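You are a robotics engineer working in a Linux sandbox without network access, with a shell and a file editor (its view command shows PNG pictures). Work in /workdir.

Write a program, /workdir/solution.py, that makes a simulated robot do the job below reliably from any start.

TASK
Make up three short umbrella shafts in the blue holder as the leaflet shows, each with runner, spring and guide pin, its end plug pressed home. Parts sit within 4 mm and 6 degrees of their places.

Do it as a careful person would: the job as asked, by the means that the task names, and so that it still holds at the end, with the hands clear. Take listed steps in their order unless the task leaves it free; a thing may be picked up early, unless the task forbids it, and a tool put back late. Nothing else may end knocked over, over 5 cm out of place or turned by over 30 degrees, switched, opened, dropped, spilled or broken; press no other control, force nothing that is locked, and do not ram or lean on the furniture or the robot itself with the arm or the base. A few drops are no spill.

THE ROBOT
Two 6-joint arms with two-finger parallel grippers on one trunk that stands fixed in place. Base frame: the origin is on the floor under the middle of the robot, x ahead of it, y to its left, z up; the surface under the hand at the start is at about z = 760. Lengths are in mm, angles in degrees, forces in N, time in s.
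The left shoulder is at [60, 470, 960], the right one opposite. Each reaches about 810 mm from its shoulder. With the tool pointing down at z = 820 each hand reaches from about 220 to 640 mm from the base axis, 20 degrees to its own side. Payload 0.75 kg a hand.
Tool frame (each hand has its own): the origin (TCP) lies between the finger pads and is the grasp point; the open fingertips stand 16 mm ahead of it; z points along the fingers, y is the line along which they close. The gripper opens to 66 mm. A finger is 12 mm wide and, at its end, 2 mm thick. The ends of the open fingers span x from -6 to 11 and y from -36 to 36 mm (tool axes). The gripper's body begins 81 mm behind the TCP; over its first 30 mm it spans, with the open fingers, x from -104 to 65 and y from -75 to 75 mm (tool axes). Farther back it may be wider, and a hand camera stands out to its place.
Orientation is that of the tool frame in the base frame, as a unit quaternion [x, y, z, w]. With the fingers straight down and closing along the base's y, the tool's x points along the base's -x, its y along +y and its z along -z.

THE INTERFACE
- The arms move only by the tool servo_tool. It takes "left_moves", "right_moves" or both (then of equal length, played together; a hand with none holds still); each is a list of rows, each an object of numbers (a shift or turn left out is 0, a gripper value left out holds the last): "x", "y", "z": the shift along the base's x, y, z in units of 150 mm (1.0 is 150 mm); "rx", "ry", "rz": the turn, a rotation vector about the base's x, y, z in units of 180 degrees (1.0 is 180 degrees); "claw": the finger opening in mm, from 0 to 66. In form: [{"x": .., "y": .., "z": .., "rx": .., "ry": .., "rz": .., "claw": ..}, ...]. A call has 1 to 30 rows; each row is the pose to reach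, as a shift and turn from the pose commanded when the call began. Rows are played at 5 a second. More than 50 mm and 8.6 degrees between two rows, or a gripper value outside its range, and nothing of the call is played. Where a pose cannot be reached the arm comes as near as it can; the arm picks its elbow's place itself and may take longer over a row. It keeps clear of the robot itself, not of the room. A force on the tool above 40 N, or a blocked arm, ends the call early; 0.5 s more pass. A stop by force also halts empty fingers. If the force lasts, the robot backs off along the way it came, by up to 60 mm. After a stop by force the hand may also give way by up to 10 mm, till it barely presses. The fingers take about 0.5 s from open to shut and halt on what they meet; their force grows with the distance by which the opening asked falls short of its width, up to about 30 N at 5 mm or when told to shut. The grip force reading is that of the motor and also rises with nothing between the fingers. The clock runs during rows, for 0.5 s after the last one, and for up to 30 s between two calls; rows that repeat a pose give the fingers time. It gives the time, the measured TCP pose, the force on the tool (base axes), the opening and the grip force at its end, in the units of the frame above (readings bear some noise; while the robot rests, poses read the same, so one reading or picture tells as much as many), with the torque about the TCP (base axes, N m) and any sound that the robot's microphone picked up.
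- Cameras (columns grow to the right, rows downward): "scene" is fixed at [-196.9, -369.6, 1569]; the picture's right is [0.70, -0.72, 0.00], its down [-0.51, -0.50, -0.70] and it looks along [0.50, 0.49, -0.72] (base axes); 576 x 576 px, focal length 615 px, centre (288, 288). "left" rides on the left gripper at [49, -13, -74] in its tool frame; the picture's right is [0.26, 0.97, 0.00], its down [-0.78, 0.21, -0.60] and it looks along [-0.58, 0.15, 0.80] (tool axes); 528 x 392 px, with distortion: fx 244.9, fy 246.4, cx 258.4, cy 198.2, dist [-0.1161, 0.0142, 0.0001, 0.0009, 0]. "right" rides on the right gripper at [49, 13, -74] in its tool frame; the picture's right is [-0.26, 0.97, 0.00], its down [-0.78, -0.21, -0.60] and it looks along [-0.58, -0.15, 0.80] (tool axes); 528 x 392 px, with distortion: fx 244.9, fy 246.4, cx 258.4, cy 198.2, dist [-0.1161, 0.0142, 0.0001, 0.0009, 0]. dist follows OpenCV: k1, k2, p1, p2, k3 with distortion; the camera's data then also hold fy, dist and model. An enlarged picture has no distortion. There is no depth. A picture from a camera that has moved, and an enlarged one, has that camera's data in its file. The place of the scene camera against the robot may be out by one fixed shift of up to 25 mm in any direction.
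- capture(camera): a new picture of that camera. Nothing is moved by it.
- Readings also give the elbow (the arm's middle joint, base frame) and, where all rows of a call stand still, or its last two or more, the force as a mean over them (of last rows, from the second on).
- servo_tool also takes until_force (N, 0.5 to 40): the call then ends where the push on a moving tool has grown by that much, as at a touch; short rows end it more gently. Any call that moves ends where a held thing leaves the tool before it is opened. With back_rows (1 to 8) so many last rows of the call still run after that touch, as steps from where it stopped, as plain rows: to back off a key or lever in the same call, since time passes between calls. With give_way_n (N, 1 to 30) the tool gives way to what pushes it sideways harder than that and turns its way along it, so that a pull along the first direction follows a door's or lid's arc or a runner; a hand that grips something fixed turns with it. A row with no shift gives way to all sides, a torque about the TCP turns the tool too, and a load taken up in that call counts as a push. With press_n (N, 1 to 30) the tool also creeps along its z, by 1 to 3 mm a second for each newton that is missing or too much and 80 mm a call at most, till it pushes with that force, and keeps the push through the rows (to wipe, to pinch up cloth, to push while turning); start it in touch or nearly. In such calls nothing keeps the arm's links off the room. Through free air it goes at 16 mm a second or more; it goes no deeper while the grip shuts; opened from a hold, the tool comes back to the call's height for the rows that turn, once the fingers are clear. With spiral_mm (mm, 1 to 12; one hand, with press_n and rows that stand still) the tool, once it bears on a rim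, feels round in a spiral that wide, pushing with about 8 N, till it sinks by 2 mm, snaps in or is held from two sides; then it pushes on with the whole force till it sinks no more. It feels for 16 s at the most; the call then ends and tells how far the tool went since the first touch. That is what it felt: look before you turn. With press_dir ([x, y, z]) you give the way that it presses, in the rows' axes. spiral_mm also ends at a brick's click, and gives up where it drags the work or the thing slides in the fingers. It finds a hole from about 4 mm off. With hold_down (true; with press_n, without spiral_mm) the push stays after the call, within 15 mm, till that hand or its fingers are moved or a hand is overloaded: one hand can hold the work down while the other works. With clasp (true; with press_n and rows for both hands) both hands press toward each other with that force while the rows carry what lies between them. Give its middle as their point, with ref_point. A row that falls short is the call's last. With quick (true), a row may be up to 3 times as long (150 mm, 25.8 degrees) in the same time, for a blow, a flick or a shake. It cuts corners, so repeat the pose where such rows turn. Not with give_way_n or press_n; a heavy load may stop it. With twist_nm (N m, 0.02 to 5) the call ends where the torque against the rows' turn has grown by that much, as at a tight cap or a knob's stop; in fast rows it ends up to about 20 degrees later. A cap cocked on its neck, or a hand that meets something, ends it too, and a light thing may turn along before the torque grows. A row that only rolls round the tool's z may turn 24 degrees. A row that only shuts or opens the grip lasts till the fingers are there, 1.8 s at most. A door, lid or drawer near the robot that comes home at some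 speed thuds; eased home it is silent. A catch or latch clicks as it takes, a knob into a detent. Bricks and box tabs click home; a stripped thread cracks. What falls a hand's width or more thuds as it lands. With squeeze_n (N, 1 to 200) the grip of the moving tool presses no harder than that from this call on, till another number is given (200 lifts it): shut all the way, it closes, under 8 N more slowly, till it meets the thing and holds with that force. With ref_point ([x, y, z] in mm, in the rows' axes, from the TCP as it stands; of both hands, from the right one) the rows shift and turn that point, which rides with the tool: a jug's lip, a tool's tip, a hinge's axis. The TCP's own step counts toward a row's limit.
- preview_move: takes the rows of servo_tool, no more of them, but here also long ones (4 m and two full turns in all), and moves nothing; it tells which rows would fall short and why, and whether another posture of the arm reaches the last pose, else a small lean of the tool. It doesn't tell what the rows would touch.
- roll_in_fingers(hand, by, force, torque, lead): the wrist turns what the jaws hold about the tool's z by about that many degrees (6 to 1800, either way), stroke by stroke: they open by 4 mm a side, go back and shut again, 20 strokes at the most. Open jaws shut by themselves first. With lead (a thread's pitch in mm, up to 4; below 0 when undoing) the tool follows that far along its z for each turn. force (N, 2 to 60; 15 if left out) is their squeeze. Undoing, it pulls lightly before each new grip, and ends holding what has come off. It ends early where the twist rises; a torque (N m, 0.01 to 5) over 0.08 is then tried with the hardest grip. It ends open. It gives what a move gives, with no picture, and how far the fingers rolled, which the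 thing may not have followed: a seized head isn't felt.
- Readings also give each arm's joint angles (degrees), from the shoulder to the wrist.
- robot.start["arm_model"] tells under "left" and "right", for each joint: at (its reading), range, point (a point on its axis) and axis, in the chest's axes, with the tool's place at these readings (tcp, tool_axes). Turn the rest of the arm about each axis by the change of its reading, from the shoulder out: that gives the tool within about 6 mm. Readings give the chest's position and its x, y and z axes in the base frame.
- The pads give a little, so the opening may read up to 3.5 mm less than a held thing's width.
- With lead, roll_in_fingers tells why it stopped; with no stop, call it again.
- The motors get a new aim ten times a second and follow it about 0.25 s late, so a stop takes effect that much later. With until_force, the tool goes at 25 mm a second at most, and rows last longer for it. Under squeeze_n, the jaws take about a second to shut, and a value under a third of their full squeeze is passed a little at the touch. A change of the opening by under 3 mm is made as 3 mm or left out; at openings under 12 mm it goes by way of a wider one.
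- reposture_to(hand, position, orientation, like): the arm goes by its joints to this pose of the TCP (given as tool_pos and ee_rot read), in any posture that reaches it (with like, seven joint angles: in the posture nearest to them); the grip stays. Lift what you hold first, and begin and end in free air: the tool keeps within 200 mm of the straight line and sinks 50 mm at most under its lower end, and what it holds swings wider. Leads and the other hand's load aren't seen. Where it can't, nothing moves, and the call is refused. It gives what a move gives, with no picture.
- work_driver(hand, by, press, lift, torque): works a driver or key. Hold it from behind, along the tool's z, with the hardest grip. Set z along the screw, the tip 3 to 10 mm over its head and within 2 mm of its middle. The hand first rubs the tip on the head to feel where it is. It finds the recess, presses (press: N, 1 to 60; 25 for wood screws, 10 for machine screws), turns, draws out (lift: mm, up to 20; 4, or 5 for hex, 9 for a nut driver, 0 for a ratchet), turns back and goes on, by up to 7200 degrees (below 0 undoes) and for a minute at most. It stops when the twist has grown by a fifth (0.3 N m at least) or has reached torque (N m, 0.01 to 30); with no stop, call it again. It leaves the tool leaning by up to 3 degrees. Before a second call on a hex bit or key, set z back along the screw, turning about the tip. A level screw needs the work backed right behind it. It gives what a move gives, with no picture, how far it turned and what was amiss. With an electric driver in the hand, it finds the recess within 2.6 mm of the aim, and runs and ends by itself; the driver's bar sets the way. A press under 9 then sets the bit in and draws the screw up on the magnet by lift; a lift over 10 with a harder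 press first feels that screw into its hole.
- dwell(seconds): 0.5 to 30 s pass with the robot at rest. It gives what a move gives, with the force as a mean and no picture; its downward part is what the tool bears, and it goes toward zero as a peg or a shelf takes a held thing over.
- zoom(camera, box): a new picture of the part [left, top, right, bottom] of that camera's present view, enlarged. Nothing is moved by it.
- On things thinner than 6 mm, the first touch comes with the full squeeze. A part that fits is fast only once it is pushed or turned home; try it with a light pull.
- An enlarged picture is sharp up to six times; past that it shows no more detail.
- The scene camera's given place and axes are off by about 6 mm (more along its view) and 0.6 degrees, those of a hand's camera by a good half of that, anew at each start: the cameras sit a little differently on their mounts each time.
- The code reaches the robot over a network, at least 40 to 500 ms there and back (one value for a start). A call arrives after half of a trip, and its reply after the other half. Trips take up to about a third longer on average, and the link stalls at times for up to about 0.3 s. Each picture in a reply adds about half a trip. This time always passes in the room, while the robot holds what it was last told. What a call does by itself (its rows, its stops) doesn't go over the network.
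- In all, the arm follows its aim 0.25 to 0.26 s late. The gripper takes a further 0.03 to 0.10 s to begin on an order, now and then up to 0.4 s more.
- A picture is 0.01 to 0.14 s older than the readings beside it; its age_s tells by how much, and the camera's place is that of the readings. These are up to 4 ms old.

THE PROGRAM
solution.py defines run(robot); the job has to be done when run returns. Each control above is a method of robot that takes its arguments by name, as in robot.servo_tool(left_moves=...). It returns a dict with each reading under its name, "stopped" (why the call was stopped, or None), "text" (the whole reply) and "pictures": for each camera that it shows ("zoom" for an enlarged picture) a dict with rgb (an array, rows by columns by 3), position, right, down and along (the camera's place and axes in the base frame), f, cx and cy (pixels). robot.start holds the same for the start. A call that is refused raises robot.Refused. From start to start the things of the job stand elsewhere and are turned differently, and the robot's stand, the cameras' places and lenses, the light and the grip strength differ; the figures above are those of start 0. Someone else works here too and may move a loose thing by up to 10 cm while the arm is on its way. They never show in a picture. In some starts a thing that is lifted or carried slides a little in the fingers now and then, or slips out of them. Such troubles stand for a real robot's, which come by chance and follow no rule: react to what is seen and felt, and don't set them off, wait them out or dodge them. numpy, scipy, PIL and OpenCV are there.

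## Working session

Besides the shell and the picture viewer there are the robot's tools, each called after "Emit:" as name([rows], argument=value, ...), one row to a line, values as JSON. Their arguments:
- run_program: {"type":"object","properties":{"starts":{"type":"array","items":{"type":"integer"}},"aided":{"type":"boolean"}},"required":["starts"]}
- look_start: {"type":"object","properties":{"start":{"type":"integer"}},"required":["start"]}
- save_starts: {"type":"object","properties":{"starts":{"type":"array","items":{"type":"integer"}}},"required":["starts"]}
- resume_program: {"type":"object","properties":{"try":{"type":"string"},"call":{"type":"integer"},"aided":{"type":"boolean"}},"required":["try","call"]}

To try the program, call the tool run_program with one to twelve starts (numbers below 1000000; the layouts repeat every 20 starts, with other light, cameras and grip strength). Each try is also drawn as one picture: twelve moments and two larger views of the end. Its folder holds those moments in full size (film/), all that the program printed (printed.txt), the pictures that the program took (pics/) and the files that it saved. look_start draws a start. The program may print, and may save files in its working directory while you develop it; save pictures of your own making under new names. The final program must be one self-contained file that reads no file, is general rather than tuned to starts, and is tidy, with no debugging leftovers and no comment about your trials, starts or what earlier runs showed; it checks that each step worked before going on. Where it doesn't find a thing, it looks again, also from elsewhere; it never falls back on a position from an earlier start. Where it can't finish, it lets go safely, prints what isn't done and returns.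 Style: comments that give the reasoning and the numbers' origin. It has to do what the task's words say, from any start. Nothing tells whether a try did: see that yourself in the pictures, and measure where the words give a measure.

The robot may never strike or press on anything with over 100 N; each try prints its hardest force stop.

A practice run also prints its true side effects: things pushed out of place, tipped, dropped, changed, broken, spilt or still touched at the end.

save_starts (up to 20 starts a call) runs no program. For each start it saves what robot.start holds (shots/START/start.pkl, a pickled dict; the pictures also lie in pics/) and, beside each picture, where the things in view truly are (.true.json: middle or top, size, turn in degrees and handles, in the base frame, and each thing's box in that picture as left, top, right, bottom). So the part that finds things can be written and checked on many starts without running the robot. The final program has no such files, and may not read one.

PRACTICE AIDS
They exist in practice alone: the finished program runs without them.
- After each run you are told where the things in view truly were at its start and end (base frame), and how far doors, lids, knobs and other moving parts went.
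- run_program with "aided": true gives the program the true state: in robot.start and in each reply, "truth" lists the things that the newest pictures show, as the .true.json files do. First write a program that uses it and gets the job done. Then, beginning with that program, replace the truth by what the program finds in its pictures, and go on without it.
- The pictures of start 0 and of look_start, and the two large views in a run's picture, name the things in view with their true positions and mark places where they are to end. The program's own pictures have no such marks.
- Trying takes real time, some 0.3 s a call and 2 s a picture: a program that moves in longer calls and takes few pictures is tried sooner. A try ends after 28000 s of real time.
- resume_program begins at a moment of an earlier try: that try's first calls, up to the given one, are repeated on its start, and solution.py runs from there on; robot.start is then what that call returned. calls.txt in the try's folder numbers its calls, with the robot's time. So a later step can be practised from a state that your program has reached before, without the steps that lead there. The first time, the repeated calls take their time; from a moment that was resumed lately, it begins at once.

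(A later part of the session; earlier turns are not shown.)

```bash
cd /workdir/dev; cat src/20_arm.py src/30_view.py
```

```text
# -------------------------------------------------------------------- arms
# Joints: waist, shoulder, elbow, forearm roll, wrist pitch, hand spin. Lengths
# and the upper arm's crank are those of robot.start["arm_model"].
UPPER_ARM, FOREARM, HAND, CRANK = 305.85, 300.0, 199.7, 11.227 * DEG
# Inside the true ranges, and away from a straight elbow (11 degrees) and a
# straight wrist (0), near which servo_tool cannot follow rows accurately.
JOINT_LOW = np.array([-120, -60, 44, -150, 22, -168]) * DEG
JOINT_HIGH = np.array([120, 64, 150, 150, 120, 168]) * DEG
JOINT_LEVER = np.array([600, 600, 450, 150, 200, 70])   # mm of hand travel per radian
SHAKE = np.radians([0.12, 0.12, 0.18, 0.2, 0.15, 0.22])    # scatter of a repeated move


def weight_torques(q):
    """Rough torque (N m) that the arm's own weight puts on each joint."""
    fore, roll, pitch = q[..., 1] + q[..., 2], q[..., 3], q[..., 4]
    s, c = np.sin(fore), np.cos(fore)
    elbow = 3.7 * s + 0.7 * (c * np.cos(roll) * np.sin(pitch) + s * np.cos(pitch))
    return np.stack([0 * s, 5.85 * np.sin(q[..., 1] + CRANK) + elbow, elbow,
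                     -0.7 * s * np.sin(roll) * np.sin(pitch),
                     0.7 * (s * np.cos(roll) * np.cos(pitch) + c * np.sin(pitch)), 0 * s], -1)


class Chain:
    """Kinematics of one arm, from joint readings, with the errors of a real one."""
    # Expected size of each error: shoulder's place, lean of the stand, joint
    # zeros, bending per N m, link lengths, camera's seat on the hand.
    SPREAD = np.r_[[60, 60, 6], [0.1 * DEG] * 2, np.array([3, 0.7, 0.7, 3, 3, 3]) * DEG,
                   np.array([1e-3, 0.05, 0.1, 0.4, 0.4, 1e-3]) * DEG, [0.7] * 2,
                   [3] * 3, [0.4 * DEG] * 3]

    def __init__(self, shoulder, errors=np.zeros(len(SPREAD))):
        self.errors = errors
        self.base = pose(rot(np.r_[errors[3:5], 0]), shoulder + errors[:3])
        self.zero, self.bend = errors[5:11], errors[11:17]
        self.upper, self.fore = UPPER_ARM + errors[17], FOREARM + errors[18]
        self.seat = errors[19:]

    def links(self, q):
        """Poses of the forearm (at the wrist's centre) and of the tool."""
        q = q + self.zero + self.bend * weight_torques(q)
        waist = self.base[:3, :3] @ turn(2, q[..., 0])
        elbow = self.base[:3, 3] + (waist @ turn(1, q[..., 1] + CRANK))[..., 2] * self.upper
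        fore = waist @ turn(1, q[..., 1] + q[..., 2]) @ turn(2, q[..., 3])
        wrist = elbow + fore[..., 2] * self.fore
        R = fore @ turn(1, q[..., 4]) @ turn(2, q[..., 5])
        return pose(fore, wrist), pose(R, wrist + R[..., 2] * HAND)

    def tool(self, q):
        return self.links(q)[1]

    def joints(self, T):
        """Readings at which the tool is at T, elbow up and wrist bent forward."""
        T = inv(self.base) @ T
        w = T[..., :3, 3] - T[..., :3, 2] * HAND
        d, u, f = norm(w), self.upper, self.fore
        waist, slope = np.arctan2(w[..., 1], w[..., 0]), np.arccos(w[..., 2] / d)
        shoulder = slope - np.arccos(np.clip((u * u + d * d - f * f) / (2 * u * d), -1, 1)) - CRANK
        fore = slope + np.arccos(np.clip((f * f + d * d - u * u) / (2 * f * d), -1, 1))
        M = np.swapaxes(turn(2, waist) @ turn(1, fore), -1, -2) @ T[..., :3, :3]
        q = np.stack([waist, shoulder, fore - shoulder, np.arctan2(M[..., 1, 2], M[..., 0, 2]),
                      np.arccos(np.clip(M[..., 2, 2], -1, 1)),
                      np.arctan2(M[..., 2, 1], -M[..., 2, 0])], -1) - self.zero
        return q - self.bend * weight_torques(q - self.bend * weight_torques(q))


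def joint_room(q):
    """How far (radians) the nearest joint is from its limit; below 0 is out of reach."""
    return np.minimum(q - JOINT_LOW, JOINT_HIGH - q).min(-1)


class Arm:
    """One arm: its readings, its calibration and moves that allow for its friction.

    A joint stays put until its command has crossed a dead band, and then trails it
    by half that band plus its sag. A Kalman filter learns this lag from every move.
    Any move also shakes all joints by about 1 mm at the hand, so the command of a
    joint that is to stay put is kept in the middle of its band.
    """
    # The lag's terms: the commanded pose's unknown offset (shift, turn), then for each joint its
    # sag per N m, its half band, the band's growth per N m, and a rest that varies with posture.
    LAG = np.r_[np.zeros(6), np.radians([[0, -0.14, -0.14, -0.5, -0.5, 0], [0.17, 0.28, 0.2, 0.2, 0.15, 0.2],
                                         [0, 0.07, 0.07, 0.2, 0.2, 0], [0] * 6]).ravel()]
    LAG_SPREAD = np.r_[[4] * 3, [0.6 * DEG] * 3,
                       np.radians([[0, 0.02, 0.03, 0.2, 0.2, 0], [0.04, 0.12, 0.1, 0.03, 0.04, 0.03],
                                   [0, 0.02, 0.02, 0.08, 0.08, 0], [0.05] * 6]).ravel()]

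    def __init__(self, robot, side):
        self.robot, self.side, self.other = robot, side, None
        self.sign = 1 if side == "right" else -1    # the left arm's axial joints count the other way
        start = robot.start
        shoulder = np.array([60.0, -470 * self.sign, 960])
        self.nominal = Chain(shoulder)
        self.read(start)
        self.mount = inv(self.nominal.tool(self.q)) @ camera_pose(start["pictures"][side])
        self.lens = start["pictures"][side]
        # Until the holder is seen, the bench frame is put in the middle of both arms' reach.
        self.shoulder = shoulder - [430, 0, 760]
        self.chain = Chain(self.shoulder)
        self.sightings = []
        self.lag, self.lag_cover = self.LAG.copy(), np.diag(self.LAG_SPREAD ** 2)
        self.lose_command()
        self.claw = 66.0
        self.held = self.hold = self.pinch = None    # the part in the fingers, its pose in the tool frame, its width

    def read(self, reply):
        """Joint angles come rounded to 0.1 degree (1 mm at the hand); the tool's pose refines them."""
        a = np.radians(reply[self.side + "_joint angles"])
        q = np.delete(a, 2) * [self.sign, 1, 1, self.sign, 1, self.sign]
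        T = pose(Rotation.from_quat(reply[self.side + "_ee_rot"]).as_matrix(), reply[self.side + "_tool_pos"])
        here = self.nominal.tool(q)
        noise = np.r_[[0.05] * 3, [0.035 * DEG] * 3]
        J = (gap(self.nominal.tool(q + 1e-5 * np.eye(6)), here) / 1e-5 / noise).T
        self.q = q + np.linalg.solve(J.T @ J + np.eye(6) / (0.03 * DEG) ** 2, J.T @ (gap(T, here) / noise))
        self.opening = reply[self.side + "_opening"]
        self.force = np.array(reply[self.side + "_force"])

    @property
    def T(self):
        return self.chain.tool(self.q)

    @property
    def camera(self):
        """The camera's pose in the tool frame."""
        return nudged(self.mount, self.chain.seat)

    def calibrate(self):
        """Fits the chain's errors to all sightings of the holder."""
        q, seen, weight = (np.array(a) for a in zip(*self.sightings))

        def misfit(x):
            chain = Chain(self.shoulder, x * Chain.SPREAD)
            off = gap(chain.tool(q) @ nudged(self.mount, chain.seat) @ seen, np.eye(4))
            return np.r_[(weight @ off[..., None]).ravel(), x]

        best = least_squares(misfit, self.chain.errors / Chain.SPREAD, loss="soft_l1", f_scale=3)
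        self.chain = Chain(self.shoulder, best.x * Chain.SPREAD)
        self.knowledge = best.jac.T @ best.jac
        return norm(best.fun[:6 * len(q)].reshape(-1, 6))

    def lose_command(self):
        """At the start and after a stop, the commanded pose is only known to lie near the read one."""
        self.lag[:6] = self.lag_cover[:6] = self.lag_cover[:, :6] = 0
        self.lag_cover[:6, :6] = np.diag(self.LAG_SPREAD[:6] ** 2)
        self.aim = self.q + self.lag_terms(self.q, np.zeros(6)) @ self.lag

    def lag_terms(self, q, way):
        T, load = self.nominal.tool(q), weight_torques(q)
        per_nudge = np.linalg.inv(gap(self.nominal.tool(q + 1e-5 * np.eye(6)), T).T / 1e-5)
        return np.c_[per_nudge[:, :3], per_nudge[:, 3:] @ T[:3, :3],
                     np.diag(load), np.diag(way), np.diag(way * np.abs(load)), np.eye(6)]

    def yielding(self, q, force):
        """How far beyond q the joints must be sent for the tool to push with this force."""
        lever = (self.chain.tool(q + 1e-5 * np.eye(6)) - self.chain.tool(q))[:, :3, 3] / 1e-5 / 1000
        return -self.lag[6:12] * (lever @ force)

    def learn_lag(self, start, path, aim, way):
        travel = norm((self.q - start) * JOINT_LEVER)
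        self.lag_cover[-6:, -6:] += np.eye(6) * ((0.005 + min(travel / 5000, 0.04)) * DEG) ** 2
        last = np.diff(np.vstack([start, path])[-4:], axis=0)
        brisk = norm(last * JOINT_LEVER).max() > 9    # the arm then comes to rest less predictably
        driven = np.abs(last.sum(0)) > 2 * SHAKE
        H = self.lag_terms(self.q, way)[driven]
        noise = np.diag(SHAKE[driven] * (2 if brisk else 1.2)) ** 2
        gain = self.lag_cover @ H.T @ np.linalg.inv(H @ self.lag_cover @ H.T + noise)
        self.lag += gain @ ((aim - self.q)[driven] - H @ self.lag)
        self.lag_cover -= gain @ H @ self.lag_cover

    def follow(self, path, claw=None, touching=False, **options):
        """Moves through these joint readings, one row each. False if the robot cut it short."""
        self.claw = self.claw if claw is None else float(claw)
        start = self.q
        ways = np.sign(np.diff(np.vstack([start, path]), axis=0).round(5))
        aims = [self.aim] + [q + self.lag_terms(q, way) @ self.lag for q, way in zip(path, ways)]
        aims += [aims[-1]] * 2 + [path[-1] + self.lag_terms(path[-1], np.zeros(6)) @ self.lag]    # arrive, slacken
        self.aim, poses = aims[-1], self.nominal.tool(np.array(aims))
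        for first in range(0, len(poses) - 1, 30):
            steps = gap(poses[first + 1:first + 31], poses[first]) / ([150] * 3 + [np.pi] * 3)
            rows = [dict(zip(("x", "y", "z", "rx", "ry", "rz"), s), claw=self.claw) for s in steps.tolist()]
            reply = self.robot.servo_tool(**{self.side + "_moves": rows}, **options)
            self.read(reply)
            self.other.read(reply)
            LOGMOVE(self, start, path, steps, reply, touching)  # DEV
            if reply["stopped"] or "out of reach" in reply["text"]:
                print('STOP', reply['stopped'], [l for l in reply['text'].splitlines() if 'reach' in l])  # DEV
                self.lose_command()
                return False
        if not touching:
            self.learn_lag(start, path, aims[-2], ways[-1])
        return True

    def grip(self, opening):
        """Moves only the fingers, which does not shake the arm. They may start 0.5 s late."""
        self.claw = float(opening)
        reply = self.robot.servo_tool(**{self.side + "_moves": [{"claw": self.claw}] * 4})
        self.read(reply)
        LOGMOVE(self, self.q, [self.q], None, reply, True)  # DEV

    def sweep(self, *postures, claw=None):
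        """Goes through these postures on straight lines in joint space, easing in and out."""
        path = []
        for a, b in zip((self.q,) + postures, postures):
            for n in itertools.count(2):
                leg = a + (b - a) * (0.5 - 0.5 * np.cos(np.linspace(0, np.pi, n + 1)))[:, None]
                T = self.nominal.tool(leg)
                step = gap(T[1:], T[:-1])
                # A row may be 50 mm and 8.6 degrees; the rest is kept for the dead bands.
                if (norm(step[:, :3]).max() < 32 and norm(step[:, 3:]).max() < 6.3 * DEG
                        and np.abs(np.diff(leg, axis=0)).max() < 9 * DEG):
                    break
            path.extend(leg[1:])
        return self.follow(path, claw)

    def line_to(self, T, step):
        off = gap(T, self.T)
        n = int(max(norm(off[:3]) / step, norm(off[3:]) / (3 * DEG))) + 1
        return self.chain.joints(nudged(self.T, off * np.linspace(0, 1, n + 1)[1:, None]))

    def glide(self, T, step=5.0, **options):
        """Moves the tool to T on a straight line, so many mm a row."""
        return self.follow(self.line_to(T, step), **options)

    def best_step(self, T, point, tolerance):
        """How far a point of the tool frame is from where T has it, in tolerances (as in
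        nudged), and the joint step that mends this best with the least shaking."""
        carried = pose(np.eye(3), point)
        choices = np.array(list(itertools.product((0.0, 1.0), repeat=6)))[1:]
        off = gap(T @ carried, self.T @ carried) / tolerance
        J = (gap(self.chain.tool(self.q + 1e-5 * np.eye(6)) @ carried, self.T @ carried) / tolerance).T / 1e-5
        used, dear = J * choices[:, None], (0.6 / DEG) ** 2    # a degree of any joint weighs 0.6 tolerances
        steps = np.linalg.solve(used.mT @ used + dear * np.eye(6), (off @ used)[..., None])[..., 0]
        cost = np.sum((steps @ J.T - off) ** 2 + dear * steps ** 2 + choices * (0.1 + SHAKE ** 2 * np.sum(J ** 2, 0)), 1)
        return norm(off), steps[cost.argmin()]

    def settle(self, T, point, tolerance, tries=14, **options):
        """Nudges single joints until that point is within its tolerances; tells whether it is."""
        balked = np.zeros(6)
        for _ in range(tries):
            off, step = self.best_step(T, point, tolerance)
            if off < 1:
                return True
            before = self.q
            self.follow([before + step + np.sign(step) * balked * SHAKE / 2], **options)
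            balked = np.where(np.abs(self.q - before) > SHAKE / 3, 0, balked + (step != 0))
        return self.best_step(T, point, tolerance)[0] < 1


# ---------------------------------------------------------------- pictures

def camera_pose(picture):
    axes = np.array([picture["right"], picture["down"], picture["along"]]).T
    return pose(Rotation.from_matrix(axes).as_matrix(), picture["position"])


def lens_pixels(lens, X):
    """Where camera-frame points fall in a hand camera's plain (distorted) picture."""
    v = X[..., :2] / np.maximum(X[..., 2:], 1)
    r2 = np.minimum(np.sum(v * v, -1, keepdims=True), 4)
    v = v * (1 + lens["dist"][0] * r2 + lens["dist"][1] * r2 * r2)
    return v * [lens["f"], lens["fy"]] + [lens["cx"], lens["cy"]]


def sample(image, u):
    flat = u.reshape(-1, u.shape[-2], 2).astype(np.float32)
    parts = [cv2.remap(image, flat[i:i + 30000], None, cv2.INTER_LINEAR, borderMode=cv2.BORDER_REPLICATE)
             for i in range(0, len(flat), 30000)]
    return np.concatenate(parts).reshape(u.shape[:-1] + image.shape[2:])


BLUE, DARK, BLACK, PALE, HOLE, ANY = range(6)


def warmth_of(rgb):
    return (rgb[..., 0] - rgb[..., 2]) / (rgb[..., 0] + rgb[..., 2] + 30)


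def colour_classes(rgb):
    """How much (0 to 1) each pixel looks like each class. The bench and the racks
    are warm, the holder is cold, and all parts are neutral; black parts also shine."""
    warmth, light = warmth_of(rgb), rgb.max(-1)
    neutral = ramp(warmth, 0.2, 0.1) * ramp(warmth, -0.3, -0.18)
    return np.stack([ramp(warmth, -0.1, -0.25),
                     ramp(light, 110, 60) * ramp(np.abs(warmth), 0.45, 0.3),
                     np.maximum(neutral, ramp(light, 48, 30)),
                     neutral * ramp(light, 35, 65)], -1).astype(np.float32)


class View:
    """An enlarged (hence undistorted) picture of these points by an arm's camera."""

    def __init__(self, arm, points=None):
        self.arm, self.q, self.opening = arm, arm.q, arm.opening
        self.place()
        size = np.array(arm.lens["rgb"].shape[1::-1], float)
        u = np.clip([0 * size, size] if points is None else lens_pixels(arm.lens, apply(inv(self.T), points)), 0, size)
        half = size / 2 * np.clip((np.ptp(u, axis=0) / size).max(), 1 / 6, 1)
        middle = np.clip((u.min(0) + u.max(0)) / 2, half, size - half)
        box = np.r_[middle - half, middle + half].round(1).tolist()
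        self.load(arm.robot.zoom(camera=arm.side, box=box)["pictures"]["zoom"])
        LOGVIEW(self)  # DEV

    def place(self):
        """Takes the camera's pose from the arm's present calibration."""
        self.tool = self.arm.chain.tool(self.q)
        self.T = self.tool @ self.arm.camera

    def load(self, picture):
        self.picture = picture  # DEV
        self.f, self.centre = picture["f"], np.array([picture["cx"], picture["cy"]]) - 0.5
        self.size = np.array(picture["rgb"].shape[1::-1])
        self.rgb = cv2.GaussianBlur(picture["rgb"].astype(np.float32), (0, 0), 0.8)
        self.tone = 16 * np.sqrt(self.rgb + 8)    # evens out contrast between dark and bright parts
        self.classes = colour_classes(self.rgb)

    def project(self, X):
        v = (X - self.T[:3, 3]) @ self.T[:3, :3]
        return v[..., :2] / np.maximum(v[..., 2:], 1) * self.f + self.centre

    def scale(self, point):
        """Pixels per mm at this point."""
        return self.f / max((point - self.T[:3, 3]) @ self.T[:3, 2], 1)

    def frames(self, X):
        u = self.project(X)
        return np.all((u > 3) & (u < self.size - 4), -1)

    def shows(self, X):
        """Which points are in the picture and not behind the hand's own fingers."""
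        local = (X - self.tool[:3, 3]) @ self.tool[:3, :3]
        return self.frames(X) & ~behind_fingers(local, self.arm.camera[:3, 3], self.opening)
```

```bash
cd /workdir/dev; cat src/32_shapes.py src/33_parts.py src/35_fit.py
```

```text
# ------------------------------------------------------------------ shapes
# A shape's edges(eye) gives the edge points that an eye in its frame sees, with
# their tangents, their outward directions and the colour on their inner side.

def ring(centre, radius, colour, spacing=2.0):
    a = np.linspace(0, 2 * np.pi, max(10, int(2 * np.pi * radius / spacing)), endpoint=False)
    out = vec(np.cos(a), np.sin(a), 0)
    return centre + radius * out, np.cross(UP, out), out, np.full(len(a), colour)


def stroke(a, b, outward, colour, spacing=2.0):
    n = max(2, int(norm(b - a) / spacing))
    X = a + (b - a) * (np.arange(n)[:, None] + 0.5) / n
    return X, np.tile(unit(b - a), (n, 1)), np.tile(outward, (n, 1)), np.full(n, colour)


def through_cylinder(X, eye, radius, low, high):
    """Which sight lines from X to the eye cross a cylinder round the z axis."""
    d = eye - X + 1e-9
    a, b = np.sum(d[..., :2] ** 2, -1), np.sum(X[..., :2] * d[..., :2], -1)
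    root = np.sqrt(np.maximum(b * b - a * (np.sum(X[..., :2] ** 2, -1) - radius ** 2), 0))
    z0, z1 = (low - X[..., 2]) / d[..., 2], (high - X[..., 2]) / d[..., 2]
    return (np.maximum(np.maximum((-b - root) / a, np.minimum(z0, z1)), 0)
            < np.minimum(np.minimum((root - b) / a, np.maximum(z0, z1)), 1))


class Shape:
    """A union of convex solids of one colour, known by its outline."""

    def __init__(self, name, colour, solids, spacing=4.0):
        self.name, self.colour, self.solids, self.spacing = name, colour, solids, spacing
        self.skin = np.concatenate([solid.skin(spacing) for solid in solids])
        self.length = self.skin[:, 2].max()
        self.corners = vec(*grid(*zip(self.skin.min(0), self.skin.max(0))))

    def away(self, X):
        return np.min([solid.heights(X).max(-1) for solid in self.solids], 0)

    def edges(self, eye):
        X, tangent, outward = (np.concatenate(a) for a in zip(*(solid.outline(eye, self.spacing / 4)
                                                                for solid in self.solids)))
        # Only where the shape stands against something else is there contrast to rely on.
        beyond = eye + 3 * (X + 0.6 * outward - eye)
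        free = ~np.any([solid.crossed(beyond, eye) for solid in self.solids], 0)
        return X[free], tangent[free], outward[free], np.full(free.sum(), self.colour)


SOCKETS = vec(0, [-70, 0, 70], 0)
PLATE_TOP, SOCKET_TOP = 8.0, 36.0


class Holder(Shape):
    """The blue holder: a bevelled 52 x 210 x 8 plate, four screws and three steel sockets."""
    marks = np.vstack([vec(*grid([-27, 27], np.linspace(-106, 106, 5), [4])), SOCKETS + SOCKET_TOP * UP])

    def edges(self, eye):
        low = [ring(vec(x, y, 8.35), 3.94, DARK) for x in (-18, 18) for y in (-97, 97)]
        for s in (-1, 1):    # the plate's outline is its foot on the near sides, its top on the far ones
            x, z = (25.75, 0.8) if s * eye[0] > 26 else (25.95, 7.2)
            low.append(stroke(vec(s * x, -102, z), vec(s * x, 102, z), vec(s, 0, 0), BLUE, 4))
            y, z = (104.95, 0.8) if s * eye[1] > 105 else (105.1, 7.2)
            low.append(stroke(vec(-23, s * y, z), vec(23, s * y, z), vec(0, s, 0), BLUE, 3))
        low = [np.concatenate(a) for a in zip(*low)]
        seen = ~np.any([through_cylinder(low[0] - s, eye - s, 15, 0, SOCKET_TOP) for s in SOCKETS], 0)
        rims = [ring(s + 35.62 * UP, 13.91, PALE) for s in SOCKETS]
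        bores = [ring(s + 34.22 * UP, 7.17, DARK) for s in SOCKETS]
        return [np.concatenate(a) for a in zip([a[seen] for a in low], *rims, *bores)]


HOLDER = Holder("holder", BLUE, [box([-26, 26], [-105, 105], [0, PLATE_TOP])]
                + [Solid(lathe((14, PLATE_TOP), (14, SOCKET_TOP)).corners + s) for s in SOCKETS])


class TubeEnd(Shape):
    """The top of a standing, eight-sided shaft. It may be seen against black things, and
    mirrors the bench, so it is known by its bore, its rim and all its creases instead."""

    def edges(self, eye):
        strokes = []
        for a, b in zip(circle(1, 8), np.roll(circle(1, 8), 1, 0)):
            strokes += [stroke(r * a + self.length * UP, r * b + self.length * UP, unit(a + b), colour, spacing)
                        for r, colour, spacing in ((5.41, HOLE, 0.35), (7.0, ANY, 0.7))]
            if unit(eye[:2]) @ a[:2] > -0.3:
                strokes.append(stroke(7 * a + (self.length - 20) * UP, 7 * a + self.length * UP, a, ANY, 1.2))
        return [np.concatenate(a) for a in zip(*strokes)]


# The parts, measured in enlarged pictures; z runs from the end that goes down.
SHAFT = Shape("shaft", BLACK, [lathe((5.9, 0), (7.0, 1.5), (7.0, 150), sides=8), lathe((8.5, 33), (10.45, 36), (10.45, 46))])
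SHAFT_TOP = TubeEnd("shaft", ANY, SHAFT.solids)
RUNNER = Shape("runner", BLACK, [lathe((11, 0), (11, 6), (10.1, 9)), lathe((10.1, 9), (10.1, 20.3)),
                                 lathe((10.1, 20.3), (13.9, 23.7), (13.9, 32))])
SPRING = Shape("spring", BLACK, [lathe((4.3, 0), (4.3, 128))])
COIL_PITCH = 3.45
PIN = Shape("guide pin", PALE, [lathe((1, 0), (2.52, 6), (2.52, 45)), lathe((4.53, 45), (4.53, 52))])
PLUG = Shape("end plug", PALE, [lathe((4.1, 0), (4.78, 1.9), (4.78, 8.7)), lathe((9.05, 8.7), (9.05, 20), (7.25, 22))])

# The leaflet's stand, from its near foot corner: a board leaning back by 30 degrees.
LEAFLET = Shape("leaflet", PALE, [prism([0, 0, 155, 175], [0, 440], [0, 4, 272, 0])], 14)


def rest(rail):
    """A wooden rest for three parts lying along y, with rails at y = +-rail."""
    return Shape("rest", None, [box([-52, 52], [-rail - 12, rail + 12], [0, 4])]
                 + [box([-52, 52], [y - 4, y + 4], [4, 22]) for y in (-rail, rail)])


RACKS = {SHAFT: rest(62), SPRING: rest(45), PIN: Shape("block", None, [box([-65, 65], [-17, 17], [0, 24])])}
PLUG_BLOCK = Shape("block", None, [box([-65, 65], [-17, 17], [0, 16])])


# ------------------------------------------------------------ edge fitting

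def coil_picture(view, T):
    """A picture in which a spring lying roughly as T looks solid: along its axis,
    the difference between the lightest and the darkest of each turn."""
    X = apply(T, vec(0, 0, np.arange(0, SPRING.length, COIL_PITCH)))
    turns = np.diff(view.project(X), axis=0) * view.frames(X)[1:, None]
    half = np.rint(0.65 * turns[norm(turns).argmax()]).astype(int)
    size = np.abs(half).max()
    stroke = cv2.line(np.zeros((2 * size + 1,) * 2, np.uint8), (size - half).tolist(), (size + half).tolist(), 1)
    ripple = cv2.morphologyEx(view.tone, cv2.MORPH_CLOSE, stroke) - cv2.morphologyEx(view.tone, cv2.MORPH_OPEN, stroke)
    return 90 * ripple / (ripple + 40), ramp(ripple.max(-1), 8, 25)


def edge_look(inner, outer, colour):
    """How much (0 to 1) two colours look like the inside and the outside of an edge of this class."""
    # Light off the bench tints the parts' sides, but they stay colder or darker than it is.
    colder = ramp(warmth_of(outer) - warmth_of(inner), 0.04, 0.12) * ramp(warmth_of(inner), 0.24, 0.17)
    darker = ramp(inner.max(-1) / (outer.max(-1) + 1), 0.8, 0.55) * ramp(inner.max(-1), 80, 55)
    signs = np.dstack([colour_classes(inner) * (1 - 0.5 * colour_classes(outer)), colder, darker, np.ones_like(darker)])
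    trust = np.c_[np.eye(6, 4), [[0, 0, 0], [0, 1, 0], [0.8, 0.6, 0], [0.8, 0, 0], [0, 1, 0], [0, 0, 0.8]]]
    return (signs * trust[colour, None]).max(-1)


def edge_profiles(shape, T, view, reach, others):
    """Looks across each visible edge of a shape at T, `reach` mm to both sides.

    Returns how each edge point would move (in search steps) as T is nudged, how
    much the picture looks like that edge at each step, and a step's length in pixels.
    """
    eye = view.T[:3, 3]
    X, tangent, outward, colour = shape.edges(apply(inv(T), [eye])[0])
    X, tangent, outward = apply(T, X), tangent @ T[:3, :3].T, outward @ T[:3, :3].T
    keep = view.shows(X)
    for other in others:
        if other is not view.arm:
            keep &= ~other.hides(X, eye)
    if keep.sum() < 5:
        return np.zeros((0, 6)), np.zeros((0, 2 * STEPS + 1)), np.zeros(0)
    X, tangent, outward, colour = X[keep], tangent[keep], outward[keep], colour[keep]
    u = view.project(X)
    along = unit(view.project(X + 0.01 * tangent) - u)
    across = along[:, ::-1] * [-1, 1]
    across *= np.sign(np.sum(across * (view.project(X + 0.01 * outward) - u), 1) + 1e-12)[:, None]
    pull = np.stack([np.sum((view.project(X + 0.01 * e) - u) * across, 1) / 0.01 for e in np.eye(3)], 1)
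    step = np.maximum(reach * norm(pull), 3) / STEPS
    line = u[:, None] + np.arange(-STEPS, STEPS + 1)[:, None] * (across * step[:, None])[:, None]
    half = (across * np.maximum(step, 1.1)[:, None])[:, None]
    tone, coils = coil_picture(view, T) if shape is SPRING else (view.tone, None)
    change = sum(sample(tone, line + k * along[:, None] + half)
                 - sample(tone, line + k * along[:, None] - half) for k in (-2, 0, 2)) / 3
    contrast = np.maximum(norm(change) - 4, 0)    # 4 is the cameras' grain
    inner, outer = (sample(view.rgb if coils is None else coils, line + k * half) for k in (-2, 2))
    look = edge_look(inner, outer, colour) if coils is None else inner * (1 - 0.5 * outer)
    score = contrast / (contrast + 14) * (0.15 + 0.85 * cv2.dilate(look, np.ones((1, 5), np.uint8)))
    return np.c_[pull, np.cross(X - T[:3, 3], pull)] / step[:, None], score, step


STEPS = 12


class Fit(collections.namedtuple("Fit", "T info hits shifts")):
    """A pose and its information matrix. For each view: how well each
    visible edge point agrees, and how far off that view has the shape."""

    @property
    def share(self):
        hits = np.concatenate(self.hits)
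        return hits.sum() / max(len(hits), 30)

    @property
    def support(self):
        """Unlike the share, this does not favour a pose that hides its edges."""
        return np.sum(np.concatenate(self.hits) - 0.3)


def fit_shape(shape, T, spread, views, others=(), reaches=(4, 2, 1, 0.6)):
    """Fits a shape's pose to its edges in these views, starting from T.

    `spread` is the expected error of T (mm and radians, as in nudged). As the calibration is
    good to about 0.7 mm, each of several views may have the shape shifted by that much.
    """
    start, size = T, 6 + 3 * len(views)
    spread = np.r_[spread, np.full(size - 6, 0.7 if len(views) > 1 else 1e-3)]
    prior, shifts = np.diag(spread ** -2.0), np.zeros((len(views), 3))
    for reach in reaches:
        profiles = [edge_profiles(shape, shifted(T, d), view, reach, others) for view, d in zip(views, shifts)]
        counts = [len(profile[0]) for profile in profiles]
        if sum(counts) < 12:
            return Fit(start, prior[:6, :6], [np.zeros(1)] * max(len(views), 1), 0 * shifts)
        J, score, step = map(np.concatenate, zip(*profiles))
        J = np.c_[J, block_diag(*(profile[0][:, :3] for profile in profiles))]
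        rows, offset, x = np.arange(len(J)), np.r_[gap(T, start), shifts.ravel()], np.zeros(size)
        if reach > 1.5:
            # Far out, the nearest edge is often a wrong one: try many poses and keep the best.
            cover = np.linalg.inv(prior + J.T @ J / len(J) / (0.4 * STEPS) ** 2)
            for width in (2.0, 1.2, 0.7):
                trials = x + RNG.standard_normal((500, size)) @ np.linalg.cholesky(cover).T * width / 2
                soft = cv2.GaussianBlur(np.pad(score, ((0, 0), (1, 1))), (13, 1), width)
                soft[:, [0, -1]] = 0
                at = np.clip(np.rint(trials @ J.T).astype(int) + STEPS + 1, 0, 2 * STEPS + 2)
                merit = soft[rows, at].mean(1) - 0.002 * np.sum(((offset + trials) / spread) ** 2, 1)
                x = trials[np.argsort(-merit)[:6]].mean(0)
        left, mid, right = score[:, :-2], score[:, 1:-1], score[:, 2:]
        peak = np.where((mid >= left) & (mid > right), mid, 0)
        where = np.arange(1 - STEPS, STEPS) + np.clip(
            0.5 * (left - right) / np.minimum(left - 2 * mid + right, -1e-9), -0.5, 0.5)
        noise = np.maximum(0.6 / step, 0.7)    # in steps
        for _ in range(6):
            miss = where - (J @ x)[:, None]
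            pick = np.argmax(peak / (1 + (miss / (4 * noise[:, None])) ** 2), 1)
            miss, strength = miss[rows, pick], ramp(peak[rows, pick], 0.08, 0.45)
            weight = strength / (1 + (miss / noise) ** 2) / noise ** 2
            # Neighbouring points share their errors, so each counts for a fifth.
            info = J.T @ (J * weight[:, None]) / 5
            x = x + np.linalg.solve(info + prior, J.T @ (weight * miss) / 5 - prior @ (offset + x))
        T, shifts = nudged(T, x[:6]), shifts + x[6:].reshape(-1, 3)
    return Fit(T, (info + prior)[:6, :6], np.split(strength * (np.abs(miss) < 2 * noise), np.cumsum(counts)[:-1]), shifts)
```

```bash
cd /workdir/dev; cat src/40_plan.py src/45_calib.py
```

```text
# ---------------------------------------------------------------- planning
FAR = 40.0         # clearances are not told apart beyond this
BENCH_EDGE = -185  # its front edge
TRAVEL_ROOM = 14   # kept on free moves: the arm strays by up to half of it


class Thing:
    """A shape at a pose on the bench."""

    def __init__(self, shape, T):
        self.shape, self.T = shape, T

    def skin(self):
        return apply(self.T, self.shape.skin)

    def at(self, z):
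        """The point so far along its axis."""
        return self.T[:3, 3] + z * self.T[:3, 2]

    @property
    def middle(self):
        return self.at(self.shape.length / 2)

    def away(self, X):
        """Roughly how far these points are outside it."""
        return self.shape.away((X - self.T[:3, 3]) @ self.T[:3, :3])

    def hides(self, X, eye):
        R, p = self.T[:3, :3], self.T[:3, 3]
        return np.any([solid.crossed((X - p) @ R, (eye - p) @ R) for solid in self.shape.solids], 0)


class Cloud:
    """Points to keep clear of, sorted into cells so that the distant ones cost little."""
    CELL = 24

    def __init__(self, points):
        self.points = np.concatenate(points).astype(np.float32)
        cells = np.floor(self.points / self.CELL).astype(int)
        _, first, self.cell = np.unique(cells @ [1, 1000, 1000000], return_index=True, return_inverse=True)
        self.centres = (cells[first] + 0.5) * self.CELL

    def distances(self, solid, T, far=FAR):
        """For each pose T of a solid, its distance from the nearest point."""
        normals = (solid.faces[:, :3] @ T[:, :3, :3].mT).swapaxes(0, 1).astype(np.float32)
        offsets = (solid.faces[:, 3:] - np.sum(normals * T[:, :3, 3], -1)).astype(np.float32)
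        rough = (normals @ self.centres.T.astype(np.float32) + offsets[..., None]).max(0)
        near = rough < np.minimum(far, rough.min(1, keepdims=True) + self.CELL) + self.CELL
        some = np.flatnonzero(near.any(0)[self.cell])
        i, j = np.nonzero(near[:, self.cell[some]])
        nearest = np.full(len(T), far, np.float32)
        local = np.einsum("nk,nkl->ln", self.points[some[j]] - T[i, :3, 3], T[i, :3, :3]).astype(np.float32)
        np.minimum.at(nearest, i, (solid.faces[:, :3] @ local + solid.faces[:, 3:]).max(0))
        return nearest


def lowest(solid, T):
    return apply(T, solid.corners)[..., 2].min(-1)


def along_the_row(sight):
    """The cost of a line of sight that has the shafts one behind the other, black on black."""
    return ramp(np.abs(unit(sight[..., :2])[..., 0]), 0.45, 0.2)


def between(a, b):
    """Postures on the joint-space line from a to b, about 12 mm of hand travel apart."""
    return np.linspace(a, b, int(norm((b - a) * JOINT_LEVER) / 12) + 2)


class Worker(Arm):
    """An arm that knows what is on the bench and finds its own ways and viewpoints."""

    def __init__(self, robot, side, things):
        super().__init__(robot, side)
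        self.things = things
        self.parked = np.radians([[self.sign * waist, -20, 105, 0, 70, 0] for waist in (15, 0, 30)])
        self.intended = []    # postures that the other arm must leave free

    def bodies(self, q, opening=None):
        """The arm's solids, each with its pose at these readings."""
        forearm, T = self.chain.links(q)
        hand = PALM + fingers(round(self.opening if opening is None else opening))
        return [(FOREARM_BODY, forearm)] + [(solid, T) for solid in hand]

    def skin(self):
        return [apply(T, solid.skin(20)) for q in [self.q] + self.intended for solid, T in self.bodies(q)]

    def hides(self, X, eye):
        return np.any([solid.crossed((X - T[:3, 3]) @ T[:3, :3], (eye - T[:3, 3]) @ T[:3, :3])
                       for solid, T in self.bodies(self.q)], 0)

    def obstacles(self, ignored=()):
        return [thing for thing in self.things if thing is not self.held and thing not in ignored]

    def cloud(self, ignored=()):
        return Cloud([thing.skin() for thing in self.obstacles(ignored)])

    def laden(self, q, opening):
        """The solids of the arm and of what it holds."""
        load = self.held.shape.solids if self.held else []
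        return self.bodies(q, opening) + [(solid, self.chain.tool(q) @ self.hold) for solid in load]

    def room(self, q, cloud, opening=None):
        """Clearance from a cloud and from the bench top in each of these postures."""
        return np.min([np.minimum(cloud.distances(solid, T), lowest(solid, T)) for solid, T in self.laden(q, opening)], 0)

    def close_room(self, q, opening, cloud, obstacles, ample):
        """Clearance in close work, where the fingers may come 5 mm nearer to things than the rest of the arm."""
        bodies = self.bodies(q, opening)
        rooms = [np.minimum(cloud.distances(solid, T, ample + more), lowest(solid, T)) - more
                 for (solid, T), more in zip(bodies, [5] * (len(bodies) - 2) + [0, 0])]
        # A fingertip is thin enough to pass between the cloud's points.
        tips = apply(bodies[-1][1], np.vstack([(FINGER[:4] + [0, opening / 2, 0]) * [1, s, 1] for s in (-1, 1)]))
        middle, spread = tips.mean((0, 1)), norm(np.ptp(tips, axis=(0, 1)))
        return np.min(rooms + [t.away(tips).min(1) for t in obstacles if t.away(middle) < spread + ample], 0)

    def meets_other(self, q, opening=None):
        other = Cloud(self.other.skin())
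        return np.min([other.distances(solid, T) for solid, T in self.laden(q, opening)], 0) < 28

    def route(self, goal, opening=None, around_other=True):
        """Postures that lead to the goal without touching anything, or None."""
        cloud, ends = self.cloud(), np.array([self.q, goal])
        at_ends = self.room(ends, cloud, opening) - 1

        def free(a, b):
            q = between(a, b)
            # Close to a cramped end there cannot be more room than that end has.
            need = np.minimum(np.min(at_ends + 0.1 * norm((q[:, None] - ends) * JOINT_LEVER), 1), TRAVEL_ROOM)
            return all(np.all(self.room(q[part], cloud, opening) >= need[part])
                       and not (around_other and self.meets_other(q[part], opening).any())
                       for part in (slice(1, None, 5), slice(1, None)))

        if free(*ends):
            return [goal]
        # Detours: both ends raised and drawn back toward the shoulder, or one posture in between.
        T = self.chain.tool(ends)
        back = unit((self.chain.base[:3, 3] - T[:, :3, 3]) * [1, 1, 0])
        ways = [self.chain.joints(shifted(T, back * b + UP * np.maximum(z - T[:, 2, 3:], 0)))
                for z in (120, 180, 240, 300) for b in (0, 60, 120)]
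        middle = self.chain.tool(ends[0] + (goal - ends[0]) * RNG.uniform(0.1, 0.9, (80, 6)))
        ways += list(self.chain.joints(shifted(middle, RNG.normal([-40, 0, 70], 70, (80, 3))))[:, None])
        ways = [np.vstack([self.q, way, goal]) for way in ways if joint_room(way).min() > 0]
        for way in sorted(ways, key=lambda w: norm(np.diff(w, axis=0) * JOINT_LEVER).sum()):
            if all(free(a, b) for a, b in zip(way, way[1:])):
                return list(way[1:])
        return None

    def go(self, goals, claw=None):
        """Goes to the first of these postures that it finds a way to, and tells which."""
        for index, goal in enumerate(goals[:6]):
            way = self.route(goal, claw)
            if way:
                if not self.sweep(*way, claw=claw):
                    raise Trouble(f"the {self.side} arm was stopped on its way")
                return index
        raise NoWay(f"no free way for the {self.side} arm")

    def park(self):
        """Draws back to its own side, high and near the shoulder."""
        if self.travel(self.parked).min() > 20:
            self.go(self.parked)

    def viewpoints(self, points, distance, elevation=(20, 88), count=4000, share=1.0, subject=()):
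        """Reachable postures from which this share of the points is seen, and their eyes."""
        centre = (points.min(0) + points.max(0)) / 2
        ahead = centre - self.chain.base[:3, 3]
        R = facing(np.arctan2(ahead[1], ahead[0]) + RNG.uniform(-80, 80, count) * DEG,
                   RNG.uniform(elevation[0], elevation[1] + 25, count) * DEG, RNG.normal(0, 35, count) * DEG)
        # The band of the picture that lies above the fingertips.
        sight = unit(vec(RNG.uniform(-0.4, -0.05, count), RNG.uniform(-0.3, 0.3, count), 1))
        local = self.camera[:3, 3] + sight * RNG.uniform(*distance, (count, 1))
        T = pose(R, centre - (R @ local[..., None])[..., 0])
        q, eye = self.chain.joints(T), (T @ self.camera)[:, :3, 3]
        rise = np.degrees(np.arcsin(unit(eye - centre)[:, 2]))
        keep = (joint_room(q) > 2 * DEG) & (rise > elevation[0]) & (rise < elevation[1])
        q, T, eye = q[keep], T[keep], eye[keep]
        u = lens_pixels(self.lens, apply(inv(T @ self.camera), points))
        seen = np.all((u > 12) & (u < np.array(self.lens["rgb"].shape[1::-1]) - 12), -1)
        seen &= ~behind_fingers(apply(inv(T), points), self.camera[:3, 3], self.opening)
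        keep = seen.mean(1) >= share
        q, eye, seen = q[keep], eye[keep], seen[keep]
        for thing in self.things + [self.other]:
            if thing not in subject and thing is not self.held:
                seen &= ~thing.hides(points, eye[:, None])
        keep = seen.mean(1) >= share
        return q[keep], eye[keep]

    def go_best(self, q, cost, room=TRAVEL_ROOM):
        """Goes to the cheapest of these postures that has room."""
        q, cloud = q[np.argsort(cost)], self.cloud()
        for first in range(0, len(q), 30):
            batch = q[first:first + 30]
            batch = batch[(self.room(batch, cloud) > room) & ~self.meets_other(batch)]
            if len(batch):
                return self.go(batch)
        raise NoWay(f"no room for the {self.side} hand's camera")

    def face(self, points, distance, elevation, earlier, subject):
        """Brings the camera before a row of points: square to it, and a quarter turn round it from the earlier cameras."""
        middle, axis = points.mean(0), unit(points[-1] - points[0])
        for share in (1.0, 0.7, 0.4):
            q, eye = self.viewpoints(points, distance, elevation, 8000, share, subject)
            cost = self.travel(q) / 1500 + norm(eye - middle) / 200 + 3 * (unit(eye - middle) @ axis) ** 4
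            cost += along_the_row(eye - middle) * (middle[2] > 100)
            for camera in earlier:
                cost += 4 * (unit(np.cross(eye - middle, axis)) @ unit(np.cross(camera[:3, 3] - middle, axis))) ** 2
            try:
                return self.go_best(q, cost)
            except NoWay:
                distance = (distance[0], distance[1] + 50)
        raise NoWay(f"no room for the {self.side} hand's camera")

    def travel(self, q):
        return norm((q - self.q) * JOINT_LEVER)


# ------------------------------------------------------------- calibration
# The bench frame is the holder's. The joint readings are off by degrees, but
# steadily so: a few looks at the holder from different postures measure that.

def find_plate(view):
    """The best match to a blue 52 x 210 rectangle near the bench top: its score and pose."""
    patch = vec(np.arange(-90, 91, 2.0)[:, None], np.arange(-130, 131, 2.0), 0)
    matches = []
    for height in np.arange(-36, 37, 12):
        X = vec(np.arange(-220, 221, 2.0)[:, None], np.arange(-330, 331, 2.0), height)
        top = X + PLATE_TOP * UP
        blue = sample(view.classes[..., BLUE].copy(), view.project(top)) * view.frames(top)
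        for yaw in np.arange(-20, 21, 2) * DEG:
            outside = (np.abs(patch @ turn(2, yaw))[..., :2] - [26, 105]).max(-1)
            plate, border = outside < 0, (outside > 3) & (outside < 16)
            score = cv2.filter2D(blue, -1, plate / plate.sum() - border / border.sum(),
                                 borderType=cv2.BORDER_CONSTANT)
            matches.append((score.max(), pose(turn(2, yaw), X.reshape(-1, 3)[score.argmax()])))
    return max(matches, key=lambda match: match[0])


def sight_holder(arm, view, T):
    """Fits the holder, roughly at T, and adds the result to the arm's calibration."""
    # Its distance is the least certain, so the fit starts from three.
    sight = unit(T[:3, 3] - view.T[:3, 3])
    fit = max((fit_shape(HOLDER, shifted(T, sight * d), [7, 7, 10, 4 * DEG, 4 * DEG, 2 * DEG], [view],
                         reaches=(8, 6, 3, 2, 1, 0.6)) for d in (-10, 0, 10)), key=lambda fit: fit.share)
    LOG(kind='holder', view=view.id, T=fit.T, info=fit.info, share=fit.share)  # DEV
    if fit.share < 0.62:
        return False
    cover = np.linalg.inv(fit.info) + np.diag([0.06] * 3 + [0.04 * DEG] * 3) ** 2    # plus the readings' noise
    arm.sightings.append((view.q, inv(view.T) @ fit.T, np.linalg.cholesky(np.linalg.inv(cover)).T))
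    misfit = arm.calibrate()
    LOG(kind='calib', side=arm.side, misfit=misfit, errors=arm.chain.errors, shoulder=arm.shoulder)  # DEV
    if misfit.max() > 9:
        del arm.sightings[misfit.argmax()]
        arm.calibrate()
    return True


def find_holder(arm):
    """Looks about until the whole holder is in one picture."""
    places = itertools.cycle(vec([0, 60, 0, 0, -60], [30, 30, -130, 160, 0], 0))
    for _ in range(10):
        view = View(arm)
        score, T = find_plate(view)
        # A plate that runs on behind a finger could be taken for one a socket further along.
        if score > 0.5 and view.shows(apply(T, HOLDER.marks)).all() and sight_holder(arm, view, T):
            return
        marks = HOLDER.marks * [1.6, 1.25, 1] + (T[:3, 3] if score > 0.2 else next(places))
        q, _ = arm.viewpoints(marks, (280, 380), (55, 88), subject=arm.things)
        arm.go_best(q, arm.travel(q), room=FAR - 1)
    raise Trouble("the blue holder was not found")


def calibrate(arm):
    find_holder(arm)
    tried = [arm.q]
    for _ in range(16):
        if len(arm.sightings) >= 9:
            return
        # Until four sightings are in, the hand may be centimetres off, so it stays high.
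        sure = len(arm.sightings) >= 4
        distance, elevation = ((130, 280), (33, 88)) if sure else ((240, 320), (52, 88))
        q, eye = arm.viewpoints(HOLDER.marks * (1 if sure else 1.15), distance, elevation, count=8000,
                                subject=arm.things)
        # Choose the posture whose sighting would tell most about the errors.
        scale = np.hstack([np.tile(norm(eye)[:, None] / 1000, 3), np.full((len(q), 3), 0.1 * DEG)])
        seen = inv(arm.chain.tool(q) @ arm.camera)
        varied = [Chain(arm.shoulder, arm.chain.errors + e) for e in np.diag(Chain.SPREAD) * 1e-3]
        J = np.stack([gap(c.tool(q) @ nudged(arm.mount, c.seat) @ seen, np.eye(4)) / scale / 1e-3 for c in varied], 2)
        gain = np.linalg.slogdet(np.eye(6) + J @ np.linalg.inv(arm.knowledge) @ np.swapaxes(J, 1, 2))[1]
        fresh = ramp(norm(q[:, None] - np.array(tried)).min(1), 0, 50 * DEG)
        arm.go_best(q, arm.travel(q) / 400 - gain * fresh, room=25 if sure else FAR - 1)
        tried.append(arm.q)
        view = View(arm, HOLDER.marks * (1.1 if sure else 1.5))
        sight_holder(arm, view, np.eye(4) if sure else find_plate(view)[1])
    raise Trouble(f"the {arm.side} arm's sightings of the holder do not agree")
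```

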